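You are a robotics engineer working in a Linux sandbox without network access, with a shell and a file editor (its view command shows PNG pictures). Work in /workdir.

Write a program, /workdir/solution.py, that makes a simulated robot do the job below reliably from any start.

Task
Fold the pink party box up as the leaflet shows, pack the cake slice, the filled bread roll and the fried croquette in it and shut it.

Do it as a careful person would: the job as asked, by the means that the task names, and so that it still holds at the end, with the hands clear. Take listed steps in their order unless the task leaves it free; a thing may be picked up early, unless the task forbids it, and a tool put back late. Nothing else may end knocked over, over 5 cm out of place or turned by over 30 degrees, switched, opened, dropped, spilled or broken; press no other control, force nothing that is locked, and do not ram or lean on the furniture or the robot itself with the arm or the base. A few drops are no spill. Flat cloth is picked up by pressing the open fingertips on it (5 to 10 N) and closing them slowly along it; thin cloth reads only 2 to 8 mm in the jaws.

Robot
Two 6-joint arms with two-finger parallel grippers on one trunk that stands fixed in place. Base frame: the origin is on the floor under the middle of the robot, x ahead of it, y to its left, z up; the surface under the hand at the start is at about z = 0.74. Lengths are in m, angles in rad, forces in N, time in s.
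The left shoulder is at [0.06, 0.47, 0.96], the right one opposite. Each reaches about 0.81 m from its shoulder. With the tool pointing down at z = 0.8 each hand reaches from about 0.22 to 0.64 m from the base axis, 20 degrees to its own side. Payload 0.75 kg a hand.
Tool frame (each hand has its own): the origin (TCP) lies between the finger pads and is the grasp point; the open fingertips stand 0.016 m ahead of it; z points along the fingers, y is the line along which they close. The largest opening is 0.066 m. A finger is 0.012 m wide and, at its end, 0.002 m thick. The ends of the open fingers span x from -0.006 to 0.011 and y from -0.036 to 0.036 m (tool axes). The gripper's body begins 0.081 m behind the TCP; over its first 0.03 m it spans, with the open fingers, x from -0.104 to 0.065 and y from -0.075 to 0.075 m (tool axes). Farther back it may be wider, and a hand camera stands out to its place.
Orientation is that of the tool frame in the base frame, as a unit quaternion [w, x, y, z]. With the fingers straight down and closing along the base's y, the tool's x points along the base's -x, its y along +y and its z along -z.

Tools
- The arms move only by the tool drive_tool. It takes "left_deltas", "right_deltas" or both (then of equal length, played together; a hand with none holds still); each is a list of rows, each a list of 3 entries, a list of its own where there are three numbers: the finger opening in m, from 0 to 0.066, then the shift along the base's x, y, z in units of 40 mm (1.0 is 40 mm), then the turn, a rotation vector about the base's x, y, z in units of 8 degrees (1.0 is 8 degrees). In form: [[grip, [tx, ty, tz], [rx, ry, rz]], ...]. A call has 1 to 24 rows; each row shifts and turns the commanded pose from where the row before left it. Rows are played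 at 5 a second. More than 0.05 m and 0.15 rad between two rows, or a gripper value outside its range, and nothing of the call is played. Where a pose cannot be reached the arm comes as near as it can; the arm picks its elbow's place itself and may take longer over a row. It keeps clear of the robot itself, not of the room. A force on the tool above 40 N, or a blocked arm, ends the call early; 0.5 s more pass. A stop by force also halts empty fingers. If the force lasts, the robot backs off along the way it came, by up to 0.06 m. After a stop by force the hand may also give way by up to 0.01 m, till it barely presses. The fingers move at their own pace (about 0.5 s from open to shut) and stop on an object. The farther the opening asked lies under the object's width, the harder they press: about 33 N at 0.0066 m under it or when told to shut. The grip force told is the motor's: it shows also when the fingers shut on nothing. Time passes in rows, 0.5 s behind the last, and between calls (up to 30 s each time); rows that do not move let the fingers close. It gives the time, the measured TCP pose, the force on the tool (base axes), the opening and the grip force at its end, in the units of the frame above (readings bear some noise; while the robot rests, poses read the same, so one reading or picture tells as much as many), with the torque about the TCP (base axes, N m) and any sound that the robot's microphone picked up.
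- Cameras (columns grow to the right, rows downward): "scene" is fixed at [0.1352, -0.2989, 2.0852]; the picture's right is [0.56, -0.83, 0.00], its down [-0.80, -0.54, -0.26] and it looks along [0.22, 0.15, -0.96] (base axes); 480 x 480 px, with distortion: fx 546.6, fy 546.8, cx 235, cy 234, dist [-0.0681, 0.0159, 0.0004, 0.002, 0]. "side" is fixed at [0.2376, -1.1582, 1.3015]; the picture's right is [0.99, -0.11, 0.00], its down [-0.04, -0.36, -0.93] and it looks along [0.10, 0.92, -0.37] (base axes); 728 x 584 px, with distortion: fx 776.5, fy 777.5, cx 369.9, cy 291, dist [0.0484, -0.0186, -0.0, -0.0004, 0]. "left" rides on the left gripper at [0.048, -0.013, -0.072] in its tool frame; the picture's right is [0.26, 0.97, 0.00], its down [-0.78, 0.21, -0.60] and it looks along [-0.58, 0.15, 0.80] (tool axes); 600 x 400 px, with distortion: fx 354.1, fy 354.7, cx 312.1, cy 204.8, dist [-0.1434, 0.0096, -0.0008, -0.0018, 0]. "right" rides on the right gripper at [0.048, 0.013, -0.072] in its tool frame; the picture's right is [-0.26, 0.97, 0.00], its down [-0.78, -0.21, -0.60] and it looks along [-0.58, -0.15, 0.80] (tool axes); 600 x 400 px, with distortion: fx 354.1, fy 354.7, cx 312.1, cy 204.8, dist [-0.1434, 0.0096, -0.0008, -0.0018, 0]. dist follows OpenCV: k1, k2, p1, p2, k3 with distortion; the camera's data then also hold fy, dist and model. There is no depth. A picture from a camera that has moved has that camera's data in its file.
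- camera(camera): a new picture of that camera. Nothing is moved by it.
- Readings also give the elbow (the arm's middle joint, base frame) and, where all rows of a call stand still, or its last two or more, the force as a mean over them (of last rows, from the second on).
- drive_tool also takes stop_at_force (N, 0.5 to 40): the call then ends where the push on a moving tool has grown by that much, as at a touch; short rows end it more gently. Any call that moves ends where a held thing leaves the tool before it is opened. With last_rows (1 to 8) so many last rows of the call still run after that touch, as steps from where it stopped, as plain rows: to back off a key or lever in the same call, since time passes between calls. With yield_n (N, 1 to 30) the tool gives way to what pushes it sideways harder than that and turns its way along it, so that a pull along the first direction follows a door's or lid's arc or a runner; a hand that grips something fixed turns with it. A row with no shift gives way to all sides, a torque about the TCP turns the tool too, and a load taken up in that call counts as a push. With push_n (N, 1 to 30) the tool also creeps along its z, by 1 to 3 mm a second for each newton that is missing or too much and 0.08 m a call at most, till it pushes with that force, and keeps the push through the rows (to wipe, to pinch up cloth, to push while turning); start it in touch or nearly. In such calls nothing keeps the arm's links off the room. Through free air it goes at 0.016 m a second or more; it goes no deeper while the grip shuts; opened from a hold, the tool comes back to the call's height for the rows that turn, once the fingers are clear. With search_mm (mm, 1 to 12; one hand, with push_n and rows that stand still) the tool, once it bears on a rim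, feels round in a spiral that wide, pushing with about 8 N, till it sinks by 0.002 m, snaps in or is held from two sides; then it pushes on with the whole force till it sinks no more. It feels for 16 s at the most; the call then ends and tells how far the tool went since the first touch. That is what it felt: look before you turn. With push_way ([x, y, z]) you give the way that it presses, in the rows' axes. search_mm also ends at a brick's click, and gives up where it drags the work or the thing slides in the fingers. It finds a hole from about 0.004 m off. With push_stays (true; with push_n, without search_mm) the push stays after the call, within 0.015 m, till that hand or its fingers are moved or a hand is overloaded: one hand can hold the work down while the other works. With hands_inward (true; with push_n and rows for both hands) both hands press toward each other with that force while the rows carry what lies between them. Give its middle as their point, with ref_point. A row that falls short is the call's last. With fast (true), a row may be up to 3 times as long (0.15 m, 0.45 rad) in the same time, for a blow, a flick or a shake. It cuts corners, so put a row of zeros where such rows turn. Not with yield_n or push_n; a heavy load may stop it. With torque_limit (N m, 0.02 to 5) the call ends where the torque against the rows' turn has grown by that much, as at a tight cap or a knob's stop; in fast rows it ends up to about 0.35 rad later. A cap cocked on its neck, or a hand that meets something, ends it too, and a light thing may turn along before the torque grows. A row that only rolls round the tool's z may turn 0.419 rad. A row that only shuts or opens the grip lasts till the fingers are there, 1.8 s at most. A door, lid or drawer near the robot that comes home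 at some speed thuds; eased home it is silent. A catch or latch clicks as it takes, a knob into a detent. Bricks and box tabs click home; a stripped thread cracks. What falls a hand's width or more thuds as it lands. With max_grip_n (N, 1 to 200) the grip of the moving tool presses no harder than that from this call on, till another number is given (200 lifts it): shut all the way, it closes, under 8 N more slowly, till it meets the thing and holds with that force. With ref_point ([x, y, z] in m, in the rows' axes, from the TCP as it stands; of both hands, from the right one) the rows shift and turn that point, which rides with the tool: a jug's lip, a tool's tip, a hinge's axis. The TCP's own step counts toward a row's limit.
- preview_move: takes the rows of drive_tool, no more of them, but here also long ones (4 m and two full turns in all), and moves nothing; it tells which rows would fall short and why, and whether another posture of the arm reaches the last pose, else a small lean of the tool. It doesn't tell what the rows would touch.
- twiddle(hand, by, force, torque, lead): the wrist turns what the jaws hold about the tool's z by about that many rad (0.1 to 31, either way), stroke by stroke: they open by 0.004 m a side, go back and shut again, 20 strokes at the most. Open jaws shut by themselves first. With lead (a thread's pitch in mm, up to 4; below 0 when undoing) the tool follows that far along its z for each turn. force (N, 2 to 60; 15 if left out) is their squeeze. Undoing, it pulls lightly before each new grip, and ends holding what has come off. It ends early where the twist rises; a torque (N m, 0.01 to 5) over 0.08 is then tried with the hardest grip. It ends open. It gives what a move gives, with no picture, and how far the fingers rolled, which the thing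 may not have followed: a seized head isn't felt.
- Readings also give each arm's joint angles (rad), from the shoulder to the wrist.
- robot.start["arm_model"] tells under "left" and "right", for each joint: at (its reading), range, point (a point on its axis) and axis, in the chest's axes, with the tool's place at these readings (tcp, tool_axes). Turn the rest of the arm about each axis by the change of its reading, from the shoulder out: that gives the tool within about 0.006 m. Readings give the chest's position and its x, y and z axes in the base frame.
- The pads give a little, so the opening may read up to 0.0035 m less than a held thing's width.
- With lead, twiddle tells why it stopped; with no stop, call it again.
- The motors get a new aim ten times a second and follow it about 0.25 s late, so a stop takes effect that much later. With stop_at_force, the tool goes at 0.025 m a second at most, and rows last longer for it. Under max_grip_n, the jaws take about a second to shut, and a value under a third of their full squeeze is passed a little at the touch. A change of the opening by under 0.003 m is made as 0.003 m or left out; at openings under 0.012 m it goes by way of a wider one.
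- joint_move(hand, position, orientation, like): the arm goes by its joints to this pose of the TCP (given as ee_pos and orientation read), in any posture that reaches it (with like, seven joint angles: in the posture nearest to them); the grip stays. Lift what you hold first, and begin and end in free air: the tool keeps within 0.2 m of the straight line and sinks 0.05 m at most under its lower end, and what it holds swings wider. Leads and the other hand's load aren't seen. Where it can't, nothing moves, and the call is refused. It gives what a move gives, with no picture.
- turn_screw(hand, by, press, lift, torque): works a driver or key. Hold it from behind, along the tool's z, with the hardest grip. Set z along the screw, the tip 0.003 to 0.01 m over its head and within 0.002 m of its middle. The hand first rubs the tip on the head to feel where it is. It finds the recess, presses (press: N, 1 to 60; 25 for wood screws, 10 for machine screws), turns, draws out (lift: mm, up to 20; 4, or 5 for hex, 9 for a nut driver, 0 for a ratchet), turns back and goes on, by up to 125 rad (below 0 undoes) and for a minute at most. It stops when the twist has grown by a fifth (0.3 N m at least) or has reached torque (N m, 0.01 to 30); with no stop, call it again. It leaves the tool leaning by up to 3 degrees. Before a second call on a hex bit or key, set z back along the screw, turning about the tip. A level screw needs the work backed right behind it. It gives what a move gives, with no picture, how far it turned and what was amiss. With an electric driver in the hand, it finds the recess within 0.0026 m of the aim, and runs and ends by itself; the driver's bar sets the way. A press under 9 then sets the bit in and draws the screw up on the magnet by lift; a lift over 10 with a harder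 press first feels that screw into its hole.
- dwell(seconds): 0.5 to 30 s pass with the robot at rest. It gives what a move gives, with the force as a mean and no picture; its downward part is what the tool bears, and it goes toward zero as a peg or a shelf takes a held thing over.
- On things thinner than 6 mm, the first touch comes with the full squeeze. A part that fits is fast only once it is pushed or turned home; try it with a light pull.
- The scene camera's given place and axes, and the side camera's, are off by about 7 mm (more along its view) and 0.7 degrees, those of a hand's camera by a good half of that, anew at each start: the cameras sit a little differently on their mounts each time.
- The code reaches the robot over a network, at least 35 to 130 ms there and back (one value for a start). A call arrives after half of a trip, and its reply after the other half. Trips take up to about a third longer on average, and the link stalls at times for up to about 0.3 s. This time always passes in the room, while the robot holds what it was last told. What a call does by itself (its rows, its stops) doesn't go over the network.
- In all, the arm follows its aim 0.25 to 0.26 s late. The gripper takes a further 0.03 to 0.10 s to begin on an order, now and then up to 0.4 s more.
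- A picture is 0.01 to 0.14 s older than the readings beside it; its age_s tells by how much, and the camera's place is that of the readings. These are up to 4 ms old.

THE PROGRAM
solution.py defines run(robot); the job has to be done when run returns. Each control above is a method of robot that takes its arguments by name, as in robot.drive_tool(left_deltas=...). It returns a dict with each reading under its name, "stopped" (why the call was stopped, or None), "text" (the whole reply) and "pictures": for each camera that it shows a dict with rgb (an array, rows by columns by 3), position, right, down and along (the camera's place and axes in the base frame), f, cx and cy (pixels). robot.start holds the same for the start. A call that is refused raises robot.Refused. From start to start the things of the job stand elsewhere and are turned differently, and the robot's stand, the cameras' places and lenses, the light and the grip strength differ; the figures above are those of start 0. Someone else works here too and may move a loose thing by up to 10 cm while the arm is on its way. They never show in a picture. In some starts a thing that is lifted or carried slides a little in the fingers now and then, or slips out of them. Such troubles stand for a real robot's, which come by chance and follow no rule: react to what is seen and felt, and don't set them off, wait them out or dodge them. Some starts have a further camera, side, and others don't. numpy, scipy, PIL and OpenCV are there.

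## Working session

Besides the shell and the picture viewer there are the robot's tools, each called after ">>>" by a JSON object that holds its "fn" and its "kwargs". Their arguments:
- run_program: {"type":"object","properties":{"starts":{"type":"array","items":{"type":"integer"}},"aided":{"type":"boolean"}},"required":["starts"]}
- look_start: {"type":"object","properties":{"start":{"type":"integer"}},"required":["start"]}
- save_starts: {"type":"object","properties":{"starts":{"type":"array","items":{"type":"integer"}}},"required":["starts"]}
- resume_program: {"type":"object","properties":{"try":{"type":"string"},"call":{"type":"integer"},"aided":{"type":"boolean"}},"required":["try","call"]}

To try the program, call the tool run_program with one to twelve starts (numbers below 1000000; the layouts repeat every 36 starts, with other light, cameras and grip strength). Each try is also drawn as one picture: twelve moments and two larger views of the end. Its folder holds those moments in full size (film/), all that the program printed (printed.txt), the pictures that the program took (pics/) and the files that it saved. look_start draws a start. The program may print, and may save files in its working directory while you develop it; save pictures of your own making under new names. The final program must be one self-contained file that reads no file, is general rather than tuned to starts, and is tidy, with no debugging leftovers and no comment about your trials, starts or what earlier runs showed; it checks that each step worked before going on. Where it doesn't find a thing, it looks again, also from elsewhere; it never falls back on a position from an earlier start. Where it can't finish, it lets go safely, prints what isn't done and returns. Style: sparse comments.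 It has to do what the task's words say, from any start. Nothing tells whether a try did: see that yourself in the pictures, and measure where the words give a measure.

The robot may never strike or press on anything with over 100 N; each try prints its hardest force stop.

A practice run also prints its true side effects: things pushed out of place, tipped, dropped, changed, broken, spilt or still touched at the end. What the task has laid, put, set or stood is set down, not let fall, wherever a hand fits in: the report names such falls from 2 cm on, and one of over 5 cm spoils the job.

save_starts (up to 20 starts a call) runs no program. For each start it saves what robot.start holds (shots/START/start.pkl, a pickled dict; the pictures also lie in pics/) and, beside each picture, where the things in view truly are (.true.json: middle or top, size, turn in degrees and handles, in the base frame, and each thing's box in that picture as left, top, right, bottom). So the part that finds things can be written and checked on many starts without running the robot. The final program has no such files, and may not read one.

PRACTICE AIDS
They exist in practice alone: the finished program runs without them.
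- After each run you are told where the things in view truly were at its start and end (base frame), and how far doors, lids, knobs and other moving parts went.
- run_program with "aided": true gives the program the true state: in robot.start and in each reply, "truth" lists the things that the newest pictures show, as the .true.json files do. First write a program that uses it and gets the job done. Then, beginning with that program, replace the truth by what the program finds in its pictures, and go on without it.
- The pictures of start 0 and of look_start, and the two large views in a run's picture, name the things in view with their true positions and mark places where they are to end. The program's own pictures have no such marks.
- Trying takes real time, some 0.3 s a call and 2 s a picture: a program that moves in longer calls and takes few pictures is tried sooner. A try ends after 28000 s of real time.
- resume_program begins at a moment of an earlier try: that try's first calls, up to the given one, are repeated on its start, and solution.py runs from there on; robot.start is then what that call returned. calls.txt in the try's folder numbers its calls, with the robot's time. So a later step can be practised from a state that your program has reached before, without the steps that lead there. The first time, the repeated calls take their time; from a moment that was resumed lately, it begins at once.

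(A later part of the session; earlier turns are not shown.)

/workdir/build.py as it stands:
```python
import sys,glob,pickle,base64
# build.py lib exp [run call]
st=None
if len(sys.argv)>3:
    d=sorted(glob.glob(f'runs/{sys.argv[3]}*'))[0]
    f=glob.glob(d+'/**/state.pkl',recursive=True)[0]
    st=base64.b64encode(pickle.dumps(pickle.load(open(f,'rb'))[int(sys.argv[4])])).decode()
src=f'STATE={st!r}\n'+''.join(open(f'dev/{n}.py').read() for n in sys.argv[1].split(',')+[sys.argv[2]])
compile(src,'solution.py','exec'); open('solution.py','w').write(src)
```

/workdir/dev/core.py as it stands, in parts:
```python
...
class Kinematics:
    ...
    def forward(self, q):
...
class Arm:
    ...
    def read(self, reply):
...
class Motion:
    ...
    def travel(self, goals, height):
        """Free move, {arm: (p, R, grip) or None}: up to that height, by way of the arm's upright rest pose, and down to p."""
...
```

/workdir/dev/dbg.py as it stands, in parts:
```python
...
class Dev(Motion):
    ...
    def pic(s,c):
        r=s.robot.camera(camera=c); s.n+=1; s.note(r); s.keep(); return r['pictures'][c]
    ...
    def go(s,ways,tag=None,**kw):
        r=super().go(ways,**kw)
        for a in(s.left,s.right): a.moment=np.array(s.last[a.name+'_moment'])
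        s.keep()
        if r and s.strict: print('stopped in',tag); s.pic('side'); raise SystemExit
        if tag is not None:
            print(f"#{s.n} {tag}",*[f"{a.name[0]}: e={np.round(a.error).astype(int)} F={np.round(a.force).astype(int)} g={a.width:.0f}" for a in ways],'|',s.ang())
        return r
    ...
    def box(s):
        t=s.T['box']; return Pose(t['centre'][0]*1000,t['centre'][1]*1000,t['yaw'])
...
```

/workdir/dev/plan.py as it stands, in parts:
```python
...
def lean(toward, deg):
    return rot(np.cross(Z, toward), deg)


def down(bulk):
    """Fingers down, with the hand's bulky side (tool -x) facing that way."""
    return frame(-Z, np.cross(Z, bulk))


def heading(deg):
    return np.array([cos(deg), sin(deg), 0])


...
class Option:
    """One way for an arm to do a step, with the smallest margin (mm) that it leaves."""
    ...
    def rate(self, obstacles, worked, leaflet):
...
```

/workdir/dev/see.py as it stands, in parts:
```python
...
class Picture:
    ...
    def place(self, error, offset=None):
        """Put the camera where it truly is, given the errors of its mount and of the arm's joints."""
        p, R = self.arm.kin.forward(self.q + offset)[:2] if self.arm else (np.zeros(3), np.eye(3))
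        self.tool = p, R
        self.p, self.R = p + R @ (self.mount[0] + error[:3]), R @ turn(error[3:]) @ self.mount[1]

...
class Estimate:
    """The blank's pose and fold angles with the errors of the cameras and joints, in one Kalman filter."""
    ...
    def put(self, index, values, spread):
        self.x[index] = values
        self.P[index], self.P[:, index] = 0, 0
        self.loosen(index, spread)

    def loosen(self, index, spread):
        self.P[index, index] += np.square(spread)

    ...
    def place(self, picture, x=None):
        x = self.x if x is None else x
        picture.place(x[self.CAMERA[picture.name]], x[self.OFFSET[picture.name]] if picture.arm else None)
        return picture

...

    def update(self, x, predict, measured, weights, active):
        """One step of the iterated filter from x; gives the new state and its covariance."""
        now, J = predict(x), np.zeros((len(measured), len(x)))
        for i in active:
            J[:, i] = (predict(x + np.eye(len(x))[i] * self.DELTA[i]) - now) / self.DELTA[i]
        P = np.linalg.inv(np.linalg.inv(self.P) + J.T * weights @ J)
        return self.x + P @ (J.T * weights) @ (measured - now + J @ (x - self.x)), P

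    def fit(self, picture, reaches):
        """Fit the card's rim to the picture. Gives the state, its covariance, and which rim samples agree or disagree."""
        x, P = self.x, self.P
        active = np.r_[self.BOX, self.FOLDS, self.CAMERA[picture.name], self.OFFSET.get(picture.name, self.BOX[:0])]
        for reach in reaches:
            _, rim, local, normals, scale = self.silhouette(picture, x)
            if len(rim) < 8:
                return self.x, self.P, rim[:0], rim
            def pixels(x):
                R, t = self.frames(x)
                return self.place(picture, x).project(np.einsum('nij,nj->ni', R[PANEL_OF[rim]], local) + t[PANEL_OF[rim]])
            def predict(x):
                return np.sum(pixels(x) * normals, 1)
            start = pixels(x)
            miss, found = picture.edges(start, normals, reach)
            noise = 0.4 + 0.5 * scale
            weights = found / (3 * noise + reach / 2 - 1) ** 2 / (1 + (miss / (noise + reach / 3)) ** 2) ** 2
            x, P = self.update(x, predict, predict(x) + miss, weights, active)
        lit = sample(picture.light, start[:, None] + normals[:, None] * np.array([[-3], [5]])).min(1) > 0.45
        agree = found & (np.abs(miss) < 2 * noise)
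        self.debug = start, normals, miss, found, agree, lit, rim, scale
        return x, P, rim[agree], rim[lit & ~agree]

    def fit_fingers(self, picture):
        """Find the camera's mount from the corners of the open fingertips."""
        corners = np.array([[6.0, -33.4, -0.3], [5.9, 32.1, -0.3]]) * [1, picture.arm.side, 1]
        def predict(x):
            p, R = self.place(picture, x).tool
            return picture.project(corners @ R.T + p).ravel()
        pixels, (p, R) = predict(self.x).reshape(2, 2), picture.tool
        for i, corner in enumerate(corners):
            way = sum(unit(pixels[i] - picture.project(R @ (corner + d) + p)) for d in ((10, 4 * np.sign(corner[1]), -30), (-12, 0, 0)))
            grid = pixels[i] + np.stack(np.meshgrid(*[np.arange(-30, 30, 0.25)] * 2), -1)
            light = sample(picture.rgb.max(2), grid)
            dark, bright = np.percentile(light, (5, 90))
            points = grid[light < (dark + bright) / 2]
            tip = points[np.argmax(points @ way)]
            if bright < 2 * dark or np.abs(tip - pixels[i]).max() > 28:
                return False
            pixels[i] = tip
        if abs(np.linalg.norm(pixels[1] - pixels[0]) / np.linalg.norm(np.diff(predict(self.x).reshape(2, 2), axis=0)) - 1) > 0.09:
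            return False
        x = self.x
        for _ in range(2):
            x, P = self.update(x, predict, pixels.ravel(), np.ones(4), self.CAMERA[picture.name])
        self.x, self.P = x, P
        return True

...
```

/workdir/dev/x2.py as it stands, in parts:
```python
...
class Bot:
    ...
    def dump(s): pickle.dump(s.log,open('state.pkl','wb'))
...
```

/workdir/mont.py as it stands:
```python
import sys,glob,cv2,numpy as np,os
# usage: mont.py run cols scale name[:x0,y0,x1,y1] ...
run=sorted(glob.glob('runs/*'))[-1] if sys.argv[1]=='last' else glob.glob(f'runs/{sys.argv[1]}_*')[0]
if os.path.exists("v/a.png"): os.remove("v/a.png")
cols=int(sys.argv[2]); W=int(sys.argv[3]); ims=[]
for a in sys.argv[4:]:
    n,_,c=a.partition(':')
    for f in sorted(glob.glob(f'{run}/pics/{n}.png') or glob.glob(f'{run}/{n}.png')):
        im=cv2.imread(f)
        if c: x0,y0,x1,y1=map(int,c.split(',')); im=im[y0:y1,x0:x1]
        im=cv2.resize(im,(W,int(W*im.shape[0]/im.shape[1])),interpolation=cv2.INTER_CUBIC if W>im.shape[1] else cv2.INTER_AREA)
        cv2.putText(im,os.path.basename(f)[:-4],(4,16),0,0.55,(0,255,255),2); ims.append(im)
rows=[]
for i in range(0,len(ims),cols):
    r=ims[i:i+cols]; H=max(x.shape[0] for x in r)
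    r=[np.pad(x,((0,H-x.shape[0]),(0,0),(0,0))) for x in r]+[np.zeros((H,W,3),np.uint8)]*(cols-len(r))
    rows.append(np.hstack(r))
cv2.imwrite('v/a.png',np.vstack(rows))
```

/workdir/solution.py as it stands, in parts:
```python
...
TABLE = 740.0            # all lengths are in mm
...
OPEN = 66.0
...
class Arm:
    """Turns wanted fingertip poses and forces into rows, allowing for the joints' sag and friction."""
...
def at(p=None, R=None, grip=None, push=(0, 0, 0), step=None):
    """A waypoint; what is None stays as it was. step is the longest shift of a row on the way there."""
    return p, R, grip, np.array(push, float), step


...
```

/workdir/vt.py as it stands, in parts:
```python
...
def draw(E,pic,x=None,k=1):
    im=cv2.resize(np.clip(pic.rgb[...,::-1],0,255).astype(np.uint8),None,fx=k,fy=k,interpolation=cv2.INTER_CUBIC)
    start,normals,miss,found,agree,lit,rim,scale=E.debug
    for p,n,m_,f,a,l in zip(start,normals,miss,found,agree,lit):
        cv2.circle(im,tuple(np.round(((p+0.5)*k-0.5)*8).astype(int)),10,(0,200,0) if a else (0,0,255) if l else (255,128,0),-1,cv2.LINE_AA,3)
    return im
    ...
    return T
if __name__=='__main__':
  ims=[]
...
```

View /workdir/v/a.png

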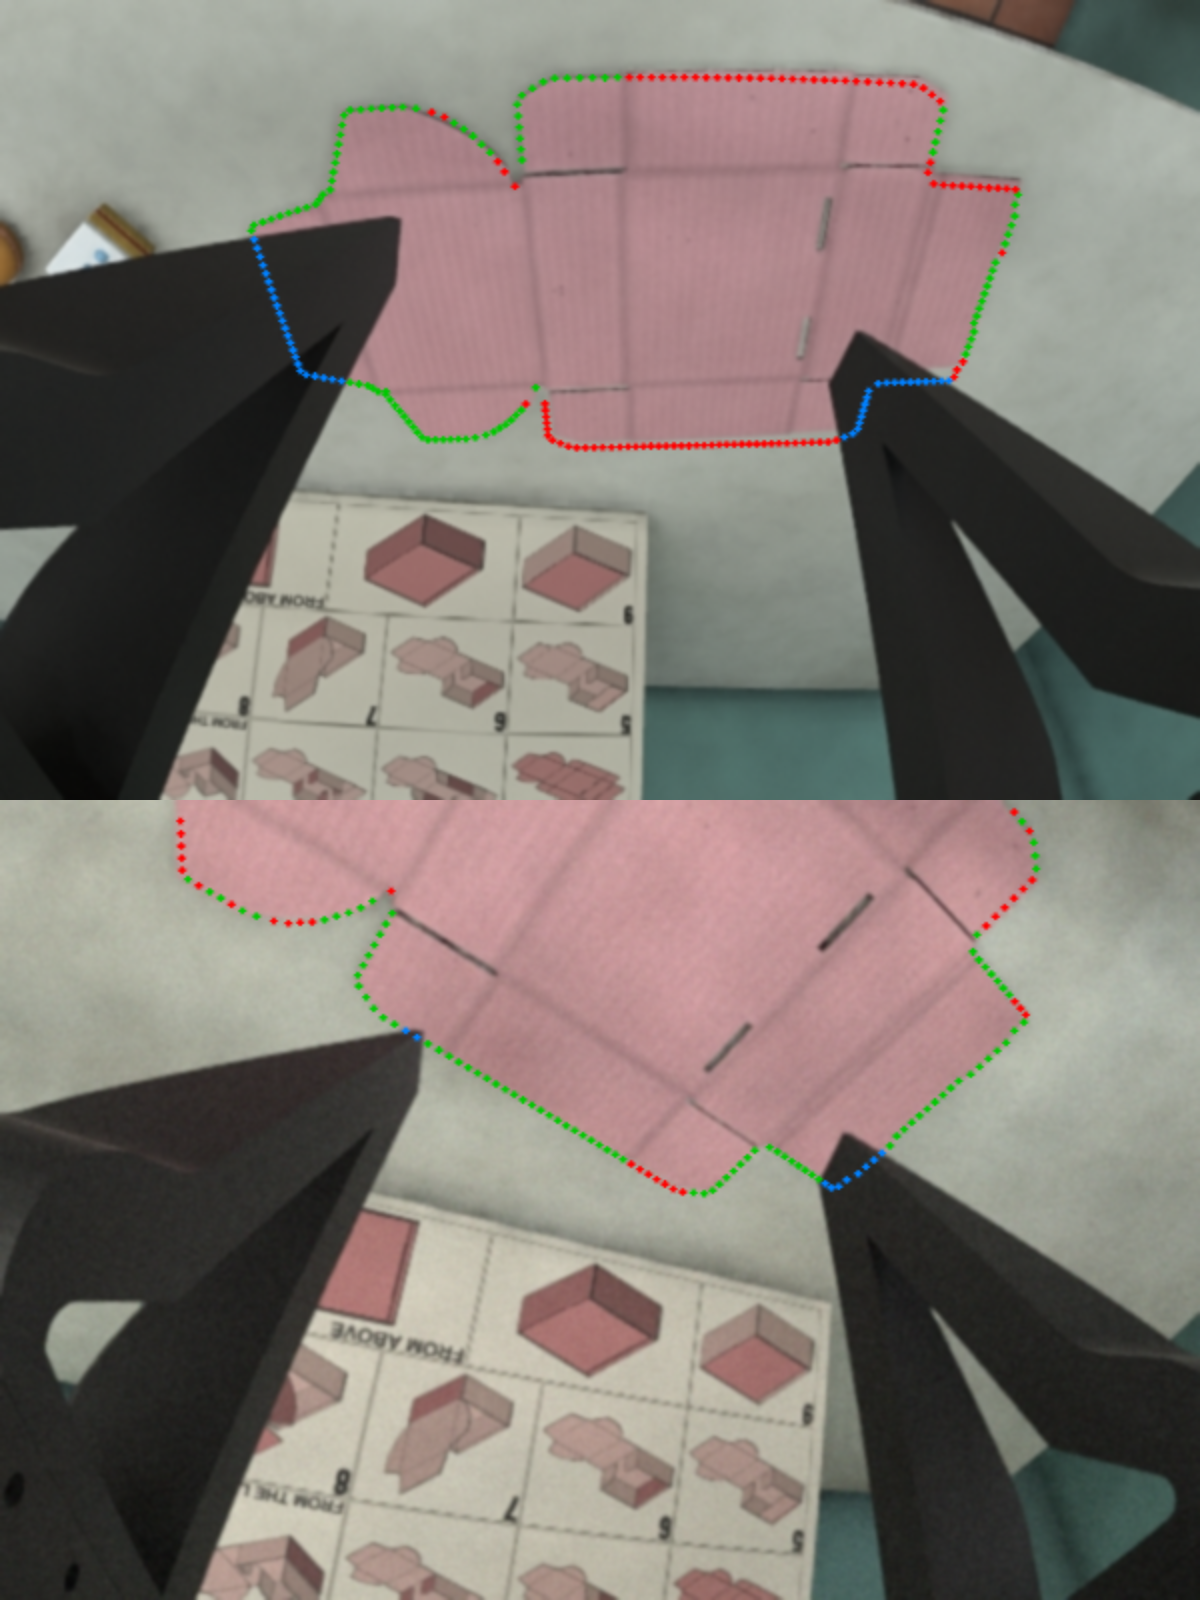

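```bash
cd /workdir; cat > dev/c1.py <<'E'
def job(m):
    global LEAF
    LEAF=540
    rng=np.random.default_rng(1); out=[]
    m.strict=False
    m.pic('scene'); box=m.box()
    park={a:(np.array([300,480*a.side,TABLE+200]),down(X),OPEN) for a in (m.left,m.right)}
    m.travel(park,200)
    out.append(dict(name='scene',data=m.pic('scene'),T=m.T['box']))
    for arm in (m.left,m.right):
        n=0
        for _ in range(5000):
            target=box(rng.uniform(-100,100),rng.uniform(-150,230))
            b=rng.uniform(0,360); h=rng.choice([50,80,120,180])
            R=lean(heading(rng.uniform(0,360)),rng.uniform(0,36))@down(heading(b))
            look=R@np.array([-0.58,0,0.8])
            if look[2]>-0.45: continue
            cam=target-look/-look[2]*(h+88*-R[2,2])
            p=cam-R@np.array([45,0,-88])
            o=Option(arm,[(p,R,OPEN)]).rate(np.zeros((0,3)),np.zeros((0,3)),leaflet)
            if o.margin<14 or p[2]<TABLE+50 or p[1]*arm.side<-220 or p[0]<230: continue
            m.travel({arm:(p,R,OPEN)},100)
            m.go({arm:[at()]},hold=2)
            d=m.pic(arm.name)
            out.append(dict(name=arm.name,data=d,q=arm.q.copy(),slack=arm.slack.copy(),force=arm.force,joints=m.last[arm.name+'_joint angles']))
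            n+=1
            if n==20: break
        m.travel({arm:park[arm]},150)
    m.pic('scene')
    pickle.dump(dict(pics=out,start={k:v for k,v in m.robot.start.items()},T=m.T['box']),open('cal.pkl','wb'))
E
python3 build.py core,model,dbg,plan,ops c1
```

```text
(no output)
```

>>> {"fn": "run_program", "kwargs": {"starts": [0,27,3], "aided": true}}

```text
start 0: the program ran to its end; ended at 263 s after 137 calls; force stops 0; side effects: none; picture: runs/059_start0/film.png
truly, at the start (base frame, m): pink party box middle [0.442, 0.023, 0.741], turned 6.0 degrees; cake slice middle [0.299, -0.232, 0.754], turned -64.0 degrees; pink party box inside top [0.442, 0.025, 0.743], turned 6.0 degrees; filled bread roll middle [0.508, -0.228, 0.754], turned -114.0 degrees; fried croquette middle [0.609, -0.286, 0.75], turned 136.0 degrees; pink party box left side middle [0.332, 0.012, 0.741], turned to -0.0 degrees (shut 90.0, open 0.0); pink party box inner wall middle [0.459, -0.136, 0.741], turned to -0.0 degrees (shut 90.0, open 0.0); pink party box left front ear middle [0.342, -0.08, 0.741], turned to -0.0 degrees (shut 90.0, open 0.0); pink party box left back ear middle [0.322, 0.104, 0.741], turned to 0.0 degrees (shut 90.0, open 0.0); pink party box wall top middle [0.455, -0.104, 0.741], turned to -0.0 degrees (shut 90.0, open 0.0); pink party box front wall middle [0.452, -0.072, 0.741], turned to -0.0 degrees (shut 90.0, open 0.0); pink party box back wall middle [0.432, 0.119, 0.741], turned to -0.0 degrees (shut 90.0, open 0.0); pink party box left lid wing middle [0.324, 0.201, 0.741], turned to 0.0 degrees (shut 90.0, open 0.0); pink party box lid middle [0.422, 0.209, 0.741], turned to -0.0 degrees (shut 90.0, open 0.0);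 pink party box right side middle [0.552, 0.035, 0.741], turned to -0.0 degrees (shut 90.0, open 0.0); pink party box right front ear middle [0.562, -0.057, 0.741], turned to -0.0 degrees (shut 90.0, open 0.0)
truly, at the end (base frame, m): pink party box middle [0.442, 0.023, 0.741], turned 6.0 degrees; cake slice middle [0.299, -0.232, 0.754], turned -64.0 degrees; pink party box inside top [0.442, 0.025, 0.743], turned 6.0 degrees; filled bread roll middle [0.508, -0.228, 0.754], turned -114.0 degrees; fried croquette middle [0.609, -0.286, 0.75], turned 136.0 degrees; pink party box lid flap middle [0.413, 0.294, 0.741], turned to -0.0 degrees (shut 90.0, open 0.0); pink party box left lid wing middle [0.324, 0.201, 0.741], turned to 0.0 degrees (shut 90.0, open 0.0); pink party box lid middle [0.422, 0.209, 0.741], turned to -0.0 degrees (shut 90.0, open 0.0); pink party box right lid wing middle [0.519, 0.222, 0.741], turned to 0.0 degrees (shut 90.0, open 0.0); pink party box left back ear middle [0.322, 0.104, 0.741], turned to 0.0 degrees (shut 90.0, open 0.0); pink party box inner wall middle [0.459, -0.136, 0.741], turned to -0.0 degrees (shut 90.0, open 0.0); pink party box back wall middle [0.432, 0.119, 0.741], turned to -0.0 degrees (shut 90.0, open 0.0)
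truly, parts that move: pink party box left side turns from 90 (shut) to 0 (open) degrees: -0 at the start, -0 to -0 on the way, -0 at the end; pink party box inner wall turns from 90 (shut) to 0 (open) degrees: -0 at the start, -0 to -0 on the way, -0 at the end; pink party box left front ear turns from 90 (shut) to 0 (open) degrees: -0 at the start, -0 to -0 on the way, -0 at the end; pink party box left back ear turns from 90 (shut) to 0 (open) degrees: 0 at the start, 0 to 0 on the way, 0 at the end; pink party box wall top turns from 90 (shut) to 0 (open) degrees: -0 at the start, -0 to -0 on the way, -0 at the end; pink party box front wall turns from 90 (shut) to 0 (open) degrees: -0 at the start, -0 to -0 on the way, -0 at the end; pink party box back wall turns from 90 (shut) to 0 (open) degrees: -0 at the start, -0 to -0 on the way, -0 at the end; pink party box left lid wing turns from 90 (shut) to 0 (open) degrees: 0 at the start, 0 to 0 on the way, 0 at the end

start 27: the program ran to its end; ended at 274 s after 140 calls; force stops 0; side effects: none; picture: runs/059_start27/film.png
truly, at the start (base frame, m): pink party box middle [0.48, 0.304, 0.741], turned -168.0 degrees; cake slice middle [0.511, -0.099, 0.754], turned 135.0 degrees; pink party box inside top [0.481, 0.302, 0.743], turned -168.0 degrees; filled bread roll middle [0.516, -0.189, 0.754], turned -157.0 degrees; fried croquette middle [0.597, -0.166, 0.75], turned 48.0 degrees; pink party box right lid wing middle [0.424, 0.098, 0.741], turned to 0.0 degrees (shut 90.0, open 0.0); pink party box right back ear middle [0.392, 0.19, 0.741], turned to 0.0 degrees (shut 90.0, open 0.0); pink party box right side middle [0.372, 0.28, 0.741], turned to -0.0 degrees (shut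 90.0, open 0.0); pink party box lid flap middle [0.538, 0.038, 0.741], turned to -0.0 degrees (shut 90.0, open 0.0); pink party box right front ear middle [0.353, 0.371, 0.741], turned to -0.0 degrees (shut 90.0, open 0.0); pink party box back wall middle [0.501, 0.21, 0.741], turned to -0.0 degrees (shut 90.0, open 0.0); pink party box lid middle [0.52, 0.121, 0.741], turned to -0.0 degrees (shut 90.0, open 0.0); pink party box front wall middle [0.46, 0.397, 0.741], turned to -0.0 degrees (shut 90.0, open 0.0); pink party box wall top middle [0.454, 0.429, 0.741], turned to -0.0 degrees (shut 90.0, open 0.0); pink party box left lid wing middle [0.616, 0.139, 0.741], turned to 0.0 degrees (shut 90.0, open 0.0); pink party box left back ear middle [0.608, 0.236, 0.741], turned to 0.0 degrees (shut 90.0, open 0.0)
truly, at the end (base frame, m): pink party box middle [0.48, 0.304, 0.741], turned -168.0 degrees; cake slice middle [0.511, -0.099, 0.754], turned 135.0 degrees; pink party box inside top [0.481, 0.302, 0.743], turned -168.0 degrees; filled bread roll middle [0.516, -0.189, 0.754], turned -157.0 degrees; fried croquette middle [0.597, -0.166, 0.75], turned 48.0 degrees; pink party box right front ear middle [0.353, 0.371, 0.741], turned to -0.0 degrees (shut 90.0, open 0.0); pink party box inner wall middle [0.447, 0.46, 0.741], turned to -0.0 degrees (shut 90.0, open 0.0); pink party box wall top middle [0.454, 0.429, 0.741], turned to -0.0 degrees (shut 90.0, open 0.0); pink party box front wall middle [0.46, 0.397, 0.741], turned to -0.0 degrees (shut 90.0, open 0.0); pink party box right side middle [0.372, 0.28, 0.741], turned to -0.0 degrees (shut 90.0, open 0.0); pink party box left front ear middle [0.569, 0.417, 0.741], turned to -0.0 degrees (shut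 90.0, open 0.0); pink party box right back ear middle [0.392, 0.19, 0.741], turned to 0.0 degrees (shut 90.0, open 0.0); pink party box left side middle [0.589, 0.327, 0.741], turned to -0.0 degrees (shut 90.0, open 0.0); pink party box back wall middle [0.501, 0.21, 0.741], turned to -0.0 degrees (shut 90.0, open 0.0); pink party box left back ear middle [0.608, 0.236, 0.741], turned to 0.0 degrees (shut 90.0, open 0.0)
truly, parts that move: pink party box right lid wing turns from 90 (shut) to 0 (open) degrees: 0 at the start, 0 to 0 on the way, 0 at the end; pink party box right back ear turns from 90 (shut) to 0 (open) degrees: 0 at the start, 0 to 0 on the way, 0 at the end; pink party box right side turns from 90 (shut) to 0 (open) degrees: -0 at the start, -0 to -0 on the way, -0 at the end; pink party box lid flap turns from 90 (shut) to 0 (open) degrees: -0 at the start, -0 to -0 on the way, -0 at the end; pink party box right front ear turns from 90 (shut) to 0 (open) degrees: -0 at the start, -0 to -0 on the way, -0 at the end; pink party box back wall turns from 90 (shut) to 0 (open) degrees: -0 at the start, -0 to -0 on the way, -0 at the end; pink party box lid turns from 90 (shut) to 0 (open) degrees: -0 at the start, -0 to -0 on the way, -0 at the end; pink party box front wall turns from 90 (shut) to 0 (open) degrees: -0 at the start, -0 to -0 on the way, -0 at the end

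start 3: the program ran to its end; ended at 300 s after 148 calls; force stops 0; side effects: none; picture: runs/059_start3/film.png
truly, at the start (base frame, m): pink party box middle [0.36, 0.214, 0.741], turned 160.0 degrees; cake slice middle [0.309, -0.135, 0.754], turned -137.0 degrees; pink party box inside top [0.359, 0.212, 0.743], turned 160.0 degrees; filled bread roll middle [0.353, -0.237, 0.754], turned -61.0 degrees; fried croquette middle [0.44, -0.207, 0.75], turned 161.0 degrees; pink party box back wall middle [0.326, 0.124, 0.741], turned to -0.0 degrees (shut 90.0, open 0.0); pink party box right back ear middle [0.224, 0.165, 0.741], turned to 0.0 degrees (shut 90.0, open 0.0); pink party box lid flap middle [0.265, -0.042, 0.741], turned to -0.0 degrees (shut 90.0, open 0.0); pink party box lid middle [0.295, 0.039, 0.741], turned to -0.0 degrees (shut 90.0, open 0.0); pink party box left lid wing middle [0.386, 0.002, 0.741], turned to 0.0 degrees (shut 90.0, open 0.0); pink party box right side middle [0.256, 0.252, 0.741], turned to -0.0 degrees (shut 90.0, open 0.0); pink party box left back ear middle [0.431, 0.089, 0.741], turned to 0.0 degrees (shut 90.0, open 0.0); pink party box left side middle [0.463, 0.175, 0.741], turned to -0.0 degrees (shut 90.0, open 0.0); pink party box right lid wing middle [0.202, 0.07, 0.741], turned to 0.0 degrees (shut 90.0, open 0.0); pink party box front wall middle [0.393, 0.304, 0.741], turned to -0.0 degrees (shut 90.0, open 0.0); pink party box right front ear middle [0.288, 0.339, 0.741], turned to -0.0 degrees (shut 90.0, open 0.0)
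truly, at the end (base frame, m): pink party box middle [0.36, 0.214, 0.741], turned 160.0 degrees; cake slice middle [0.309, -0.135, 0.754], turned -137.0 degrees; pink party box inside top [0.359, 0.212, 0.743], turned 160.0 degrees; filled bread roll middle [0.353, -0.237, 0.754], turned -61.0 degrees; fried croquette middle [0.44, -0.207, 0.75], turned 161.0 degrees; pink party box right front ear middle [0.288, 0.339, 0.741], turned to -0.0 degrees (shut 90.0, open 0.0); pink party box inner wall middle [0.415, 0.364, 0.741], turned to -0.0 degrees (shut 90.0, open 0.0); pink party box wall top middle [0.404, 0.334, 0.741], turned to -0.0 degrees (shut 90.0, open 0.0); pink party box front wall middle [0.393, 0.304, 0.741], turned to -0.0 degrees (shut 90.0, open 0.0); pink party box right side middle [0.256, 0.252, 0.741], turned to -0.0 degrees (shut 90.0, open 0.0); pink party box left front ear middle [0.495, 0.262, 0.741], turned to -0.0 degrees (shut 90.0, open 0.0); pink party box right back ear middle [0.224, 0.165, 0.741], turned to 0.0 degrees (shut 90.0, open 0.0); pink party box left side middle [0.463, 0.175, 0.741], turned to -0.0 degrees (shut 90.0, open 0.0); pink party box back wall middle [0.326, 0.124, 0.741], turned to -0.0 degrees (shut 90.0, open 0.0)
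truly, parts that move: pink party box back wall turns from 90 (shut) to 0 (open) degrees: -0 at the start, -0 to -0 on the way, -0 at the end; pink party box right back ear turns from 90 (shut) to 0 (open) degrees: 0 at the start, 0 to 0 on the way, 0 at the end; pink party box lid flap turns from 90 (shut) to 0 (open) degrees: -0 at the start, -0 to -0 on the way, -0 at the end; pink party box lid turns from 90 (shut) to 0 (open) degrees: -0 at the start, -0 to -0 on the way, -0 at the end; pink party box left lid wing turns from 90 (shut) to 0 (open) degrees: 0 at the start, 0 to 0 on the way, 0 at the end; pink party box right side turns from 90 (shut) to 0 (open) degrees: -0 at the start, -0 to -0 on the way, -0 at the end; pink party box left back ear turns from 90 (shut) to 0 (open) degrees: 0 at the start, 0 to 0 on the way, 0 at the end; pink party box left side turns from 90 (shut) to 0 (open) degrees: -0 at the start, -0 to -0 on the way, -0 at the end
```

```bash
cd /workdir; python3 - <<'E'
import re
s=open('mont.py').read()
s=s.replace("glob.glob(f'runs/{sys.argv[1]}_*')[0]","(glob.glob(f'runs/{sys.argv[1]}_*') or glob.glob(f'runs/{sys.argv[1]}'))[0]")
open('mont.py','w').write(s)
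E
python3 mont.py 059_start27 7 280 '*'; ls runs/059_start27
```

```text
cal.pkl
calls.txt
film
film.png
pics
printed.txt
solution.py
state.pkl
```

View /workdir/v/a.png

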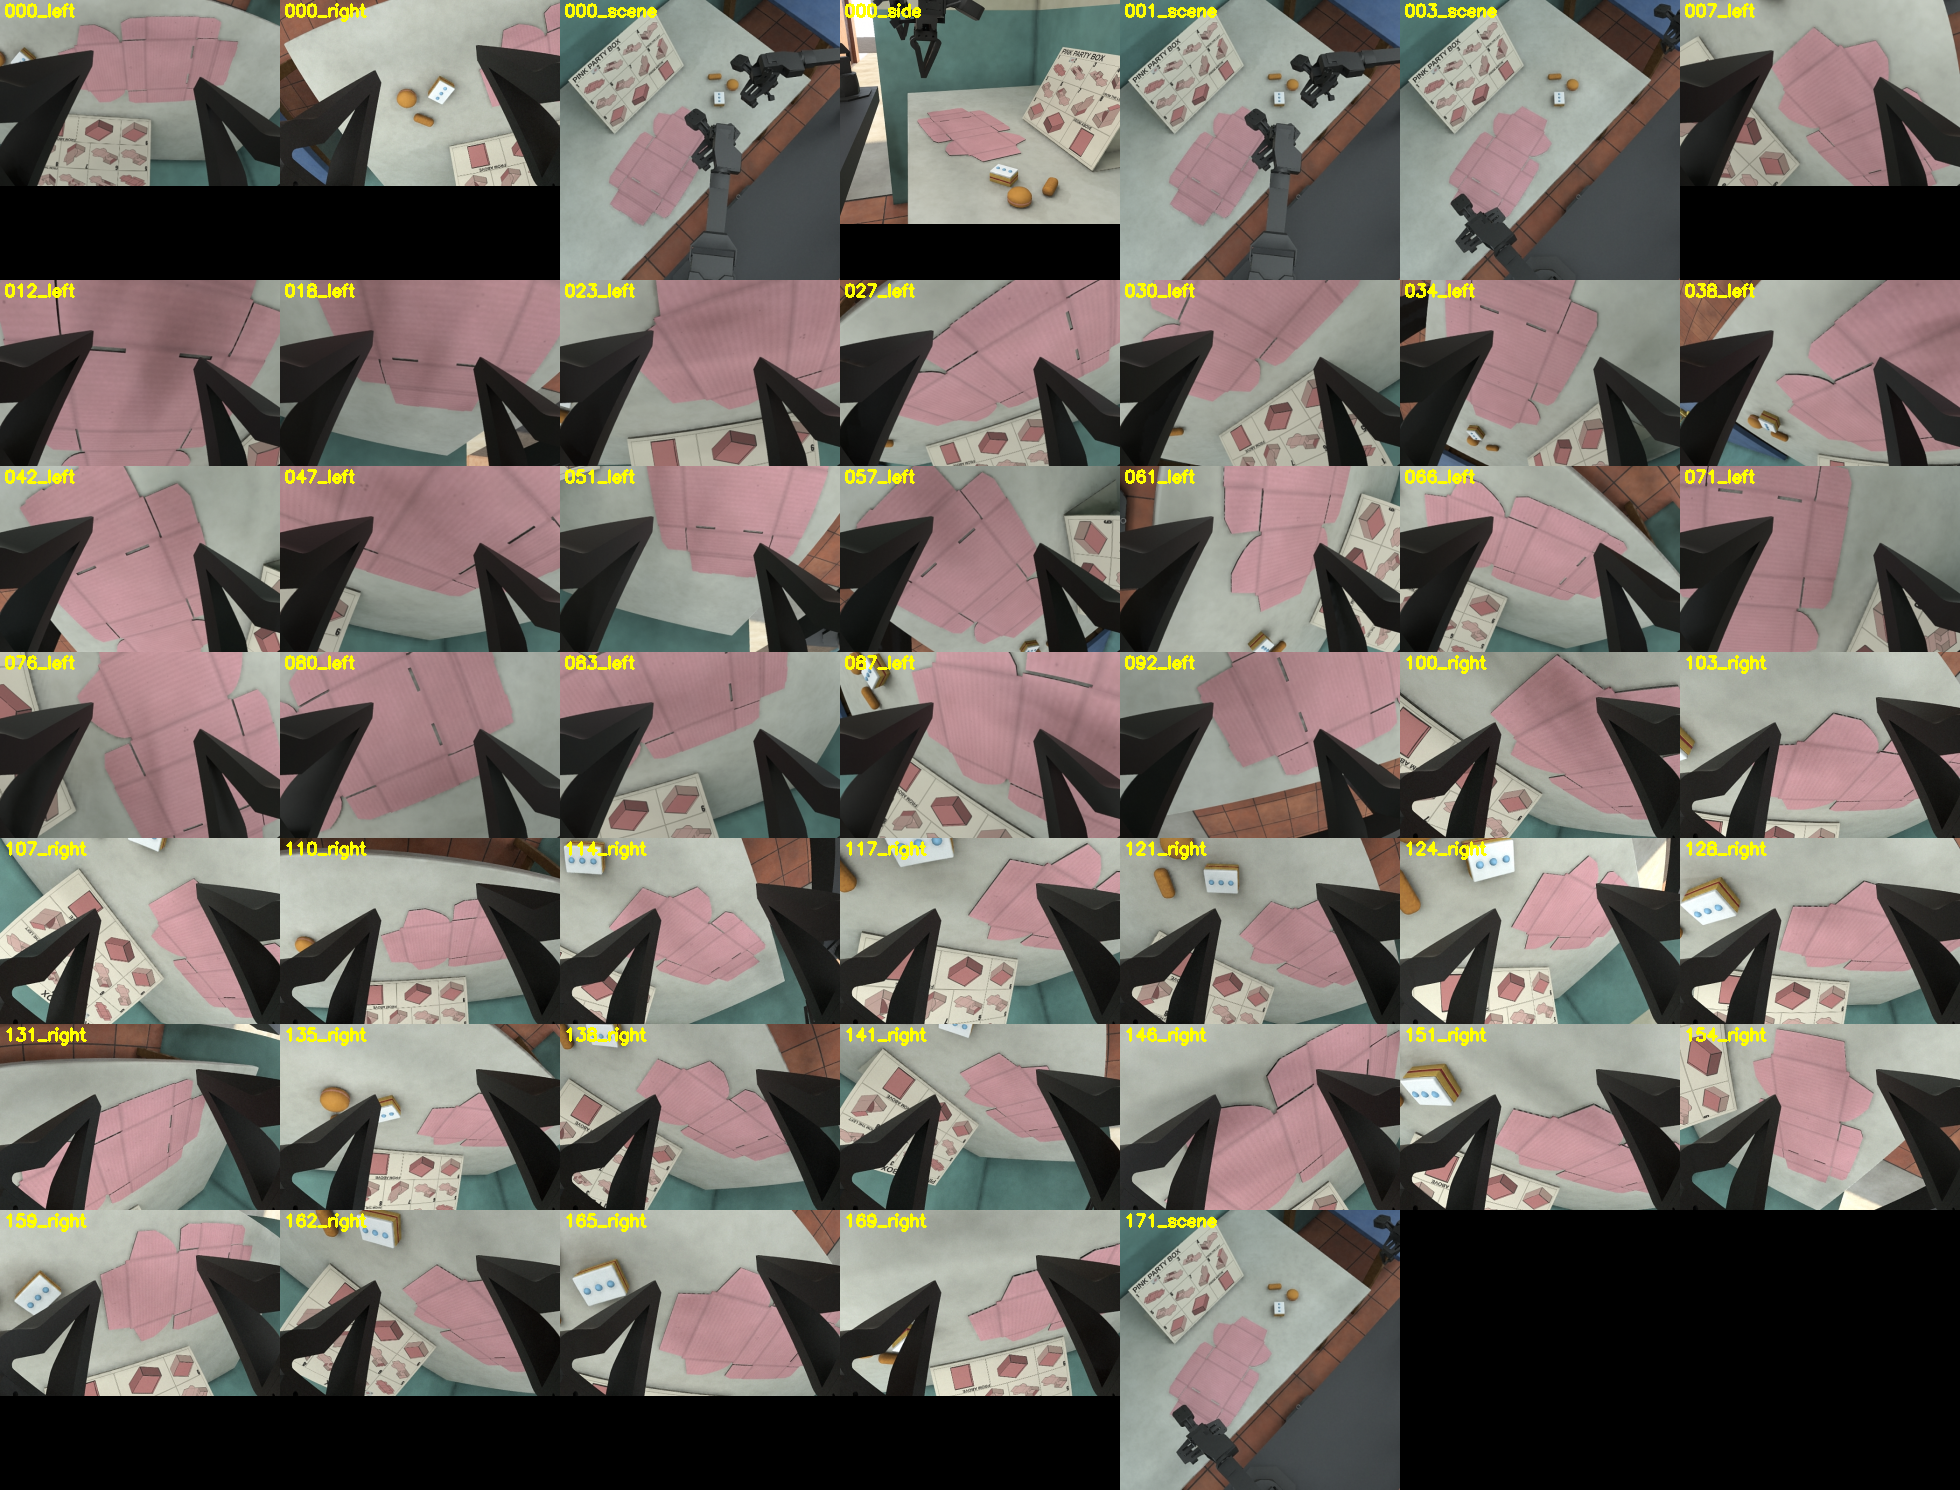

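```bash
cd /workdir; python3 - <<'E'
s=open('dev/see.py').read()
old=s[s.index("    def update(self, x, predict"):s.index("    def fit(self, picture")]
new='''    def update(self, x, predict, miss, noise, active, tolerance=np.inf):
        """One step of the iterated filter from x, with little weight on what lies beyond the tolerance."""
        now, J = predict(x), np.zeros((len(miss), len(x)))
        for i in active:
            J[:, i] = (predict(x + np.eye(len(x))[i] * self.DELTA[i]) - now) / self.DELTA[i]
        prior, rest = np.linalg.inv(self.P), miss
        for k in (3, 2, 1.5, 1, 1):
            weights = noise ** -2 / (1 + (rest / tolerance / k) ** 2) ** 2
            P = np.linalg.inv(prior + J.T * weights @ J)
            new = self.x + P @ (J.T * weights) @ (miss + J @ (x - self.x))
            rest = miss - J @ (new - x)
        return new, P, rest

'''
s=s.replace(old,new)
s=s.replace('''            weights = found / (3 * noise + reach / 2 - 1) ** 2 / (1 + (miss / (noise + reach / 3)) ** 2) ** 2
            x, P = self.update(x, predict, predict(x) + miss, weights, active)
''','''            measured = start + normals * miss[:, None]
            x, P, miss = self.update(x, predict, miss, np.where(found, 2 * noise + reach / 3 - 1, np.inf), active, noise + reach / 4)
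''').replace("self.debug = start, normals, miss, found, agree, lit, rim, scale","self.debug = pixels(x), normals, miss, found, agree, lit, rim, scale; self.debug2 = measured, local")
s=s.replace("x, P = self.update(x, predict, pixels.ravel(), np.ones(4), self.CAMERA[picture.name])","x, P, _ = self.update(x, predict, pixels.ravel() - predict(x), np.ones(4), self.CAMERA[picture.name])")
open('dev/see.py','w').write(s)
E
cat > cal.py <<'E'
from vt import *
import copy
def load(run):
    C=pickle.load(open(f'runs/{run}/cal.pkl','rb')); st=C['start']; arms={n:Arm(st,n) for n in('left','right')}
    pics=[]
    for o in C['pics']:
        a=None
        if o['name']!='scene': a=copy.copy(arms[o['name']]); a.q=o['q']
        p=Picture(o['name'],o['data'],a); p.o=o; pics.append(p)
    return C,arms,pics
if __name__=='__main__':
  for run in sys.argv[1:]:
    C,arms,pics=load(run); E=Estimate(); tb=np.r_[np.array(C['T']['centre'][:2])*1000,C['T']['yaw']]
    E.put(E.BOX,tb,(0.4,0.4,0.3)); E.put(E.FOLDS,0,0.01); ims=[]; meas=[]
    for n in arms:
        r=[]
        for p in pics:
            if p.name==n:
                F=Estimate(); ok=F.fit_fingers(p); r.append(F.x[F.CAMERA[n]][:3] if ok else np.full(3,np.nan))
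        r=np.array(r); print(n,'fingers',np.nanmedian(r,0),np.nanstd(r,0),np.isnan(r[:,0]).sum())
    for p in pics[1:]:
        E.loosen(E.OFFSET[p.name],0.7*D)
        x,P,a,b=E.fit(p,(50,30,16,8,5,3,3)); ims.append(draw(E,p))
        if len(a)>3*len(b): E.x,E.P=x,P; meas.append((pics.index(p),E.debug,E.debug2,x))
        print(p.name[0],f'{len(a):3d}/{len(b):3d}',x[E.OFFSET[p.name]]/D,'q',np.round(p.q/D).astype(int),E.place(p,x).tool[0]-p.arm.kin.forward(p.q)[0])
    print(E.x[:3]-tb,E.x[24:27],E.x[27:30]/D,E.x[30:33],E.x[33:36]/D)
    pickle.dump(meas,open(f'runs/{run}/meas.pkl','wb'))
    cv2.imwrite('v/a.png',cv2.resize(np.vstack([np.hstack(ims[i:i+5]) for i in range(0,40,5)]),None,fx=0.6,fy=0.6,interpolation=cv2.INTER_AREA))
E
python3 cal.py 059_start27
```

```text
left fingers [ 1.6 -1.2  0. ] [0.5 0.7 0.2] 7
right fingers [ 1.1  0.6 -6.5] [0.3 0.2 0.1] 8
l 130/ 18 [ 2.4 -0.2  0.4 -6.2 -1.1 -1.1] q [48 34 65  6 67 98] [-0.7 -2.3 -0.5]
l  40/ 12 [ 2.5 -0.4  0.7 -6.3 -1.2 -1. ] q [ 12  21 114   0  40 -64] [ 0.8 -2.1  1.1]
l  75/  3 [ 2.9 -0.1  0.3 -6.5 -0.6 -0.7] q [ 28  35  81  -9  69 126] [ 3.4 -4.3  3.6]
l  58/  1 [ 2.4  0.1  0.2 -6.1 -0.6 -1.3] q [ 48  44  70 -10  61  38] [ 0.8 -5.1  2.5]
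l 115/  7 [ 2.8 -0.   0.4 -6.5 -0.6 -0.5] q [ 47   7 129 -23  38  35] [ 1.6 -7.5  3. ]
l 103/ 11 [ 2.9 -0.7  0.4 -6.6 -0.1 -0.6] q [ 26  11  99  -3  61 -22] [ 0.4 -0.4  5.4]
l 135/  6 [ 2.8 -0.4  0.2 -6.1 -0.6 -0.8] q [ -3  33  66  13  92 -75] [-0.9  0.2 -2.2]
l 100/ 12 [ 2.5 -0.7  1.  -6.3 -1.5 -0.6] q [ 25  18 122  46  37 -54] [-11.8   2.5  -5.5]
l  89/  4 [ 2.8 -1.   1.2 -6.7 -1.1 -0.8] q [   4   29   83    0   67 -106] [ 0.  -0.4  3.7]
l  49/  0 [ 3.1 -0.7  1.2 -6.4 -1.2 -0.9] q [ 36  32  94 -17  55  83] [-0.6 -8.8  5.4]
l  91/  7 [ 3.1 -0.3  0.7 -6.7 -1.1 -0.7] q [ 27  30  70  -5  81 121] [ 1.3 -3.7  1.8]
l 148/  5 [ 2.8 -0.8  0.9 -6.9 -1.2 -0.6] q [   1    9  107    7   43 -124] [-1.6 -4.5  1.2]
l 112/ 12 [ 2.6  0.3  0.7 -6.4 -0.9 -0.5] q [ 62  19 111 -38  61   9] [  3.9 -12.2   4.7]
l 169/  9 [ 2.9  0.2  0.8 -6.7 -1.6 -0.3] q [ 56   2 111  -6  63  87] [ 4.9 -1.3 -1.8]
l  60/  6 [ 3.  -0.1  0.9 -6.6 -1.2 -0.5] q [ 22  38  62 -17  89 -54] [ 4.5 -4.5  4.4]
l  76/ 24 [ 2.5 -0.3  0.6 -6.3 -1.2 -1.3] q [21 42 59 31 73 81] [ -5.4  -1.8 -11.2]
l  92/ 17 [ 2.1 -0.2  0.7 -5.7 -1.2 -2. ] q [ 14  42  59   5 107  -7] [ 2.   4.1 -3.4]
l  82/  5 [ 2.  -0.2  0.6 -5.8 -1.2 -2. ] q [ 35  24  82 -13  83  27] [7.6 1.4 3.8]
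l  81/  5 [ 2.2 -0.1  0.4 -6.2 -1.3 -1.5] q [ 26  23 111  55  30 -13] [-11.1  -3.   -7.9]
l  81/  2 [ 2.9 -0.4  0.3 -6.9 -0.8 -0.8] q [  0  10 107  16  52 151] [-2.7 -1.4 -2.2]
r 137/  3 [-0.9 -0.7  0.3  2.4  1.9 -0.1] q [ 54  55  53 -19  50 -11] [-0.6 -8.7  2.2]
r 106/ 13 [-1.  -0.5 -0.1  2.1  2.   0.2] q [57 47 65  2 52  7] [ 0.6 -6.1  4.8]
r 126/  5 [-0.4 -0.4 -0.   2.1  2.1  0.3] q [ 59  34  69 -33  66  -5] [-5.4 -7.5 -0.5]
r 142/  4 [-0.8 -0.4 -0.2  2.2  2.1 -0.1] q [ 75  33  65 -11  70  53] [-1.6 -7.2  2.1]
r 199/ 10 [-1.  -0.4 -0.8  2.   2.4  0.3] q [ 48  32  66  14  75 -32] [-1.6 -4.4  9.3]
r 116/  6 [-1.2 -0.7  0.4  2.3  1.8 -0.1] q [ 43  37  78   9  39 -20] [-0.6 -7.9  3.3]
r 141/  3 [-0.9 -0.1 -0.1  2.3  1.4  0.2] q [ 46  24  79   0  66 -20] [-3.1 -3.4  1. ]
r 172/  9 [-1.3 -0.5  0.   2.3  1.7  0.1] q [ 27  42  64  35  72 -45] [ 0.4 -4.6  9.4]
r 121/  2 [-1.1 -0.5  0.1  2.3  1.9  0.1] q [55 35 82 -2 43  7] [ 0.2 -7.8  1.7]
r 141/  2 [-1.1 -0.3  0.3  1.8  1.4  0.1] q [65 48 56 27 48 24] [ 4.  -5.9  1.8]
r 114/  1 [-1.  -0.1 -0.   2.   1.6  0.3] q [ 55   8 118  -7  30  13] [-0.1 -6.7 -1.5]
r 163/  8 [-0.8 -0.2 -0.3  2.   2.1  0.1] q [ 66  26  77 -15  61   2] [-1.8 -7.3 -0.2]
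r 151/  2 [-1.  -0.2 -0.1  2.2  1.7  0.2] q [ 48  10 104  -7  35 -28] [-0.9 -7.  -1.3]
r  88/ 10 [-1.  -0.3  0.1  1.8  1.7  0.3] q [59 57 49 18 47 40] [ 2.2 -6.   2.2]
r 132/  4 [-0.9 -0.3 -0.   2.2  2.1  0.1] q [ 61  41  78 -20  47  15] [-0.3 -9.4 -0.4]
r 185/  9 [-1.1 -0.2 -0.3  2.3  1.8 -0.5] q [ 51  36  64  -9  59 -70] [-0.2 -7.1  0.6]
r 180/ 14 [-1.  -0.3 -0.2  2.1  1.8 -0. ] q [41 41 55 28 76  7] [-1.5 -4.1  7.2]
r 133/  3 [-1.   0.  -0.1  2.3  1.7 -0.2] q [ 61  27  91 -33  47  10] [  0.9 -10.1  -3.6]
r 138/  1 [-0.9 -0.1 -0.3  2.1  1.7  0.1] q [48 49 48 11 83 -4] [-1.9 -3.9  4.2]
r  96/  2 [-0.7 -0.5  0.2  2.4  2.1 -0.1] q [ 66  35  89 -22  35  63] [-0.1 -9.9 -0.8]
[ 0.1  0.  -0.2] [ 2.1  0.7 -1.6] [ 0.1 -0.3 -0. ] [-1.4 -0.5 -5.5] [-0.2 -0.1  0. ]
```

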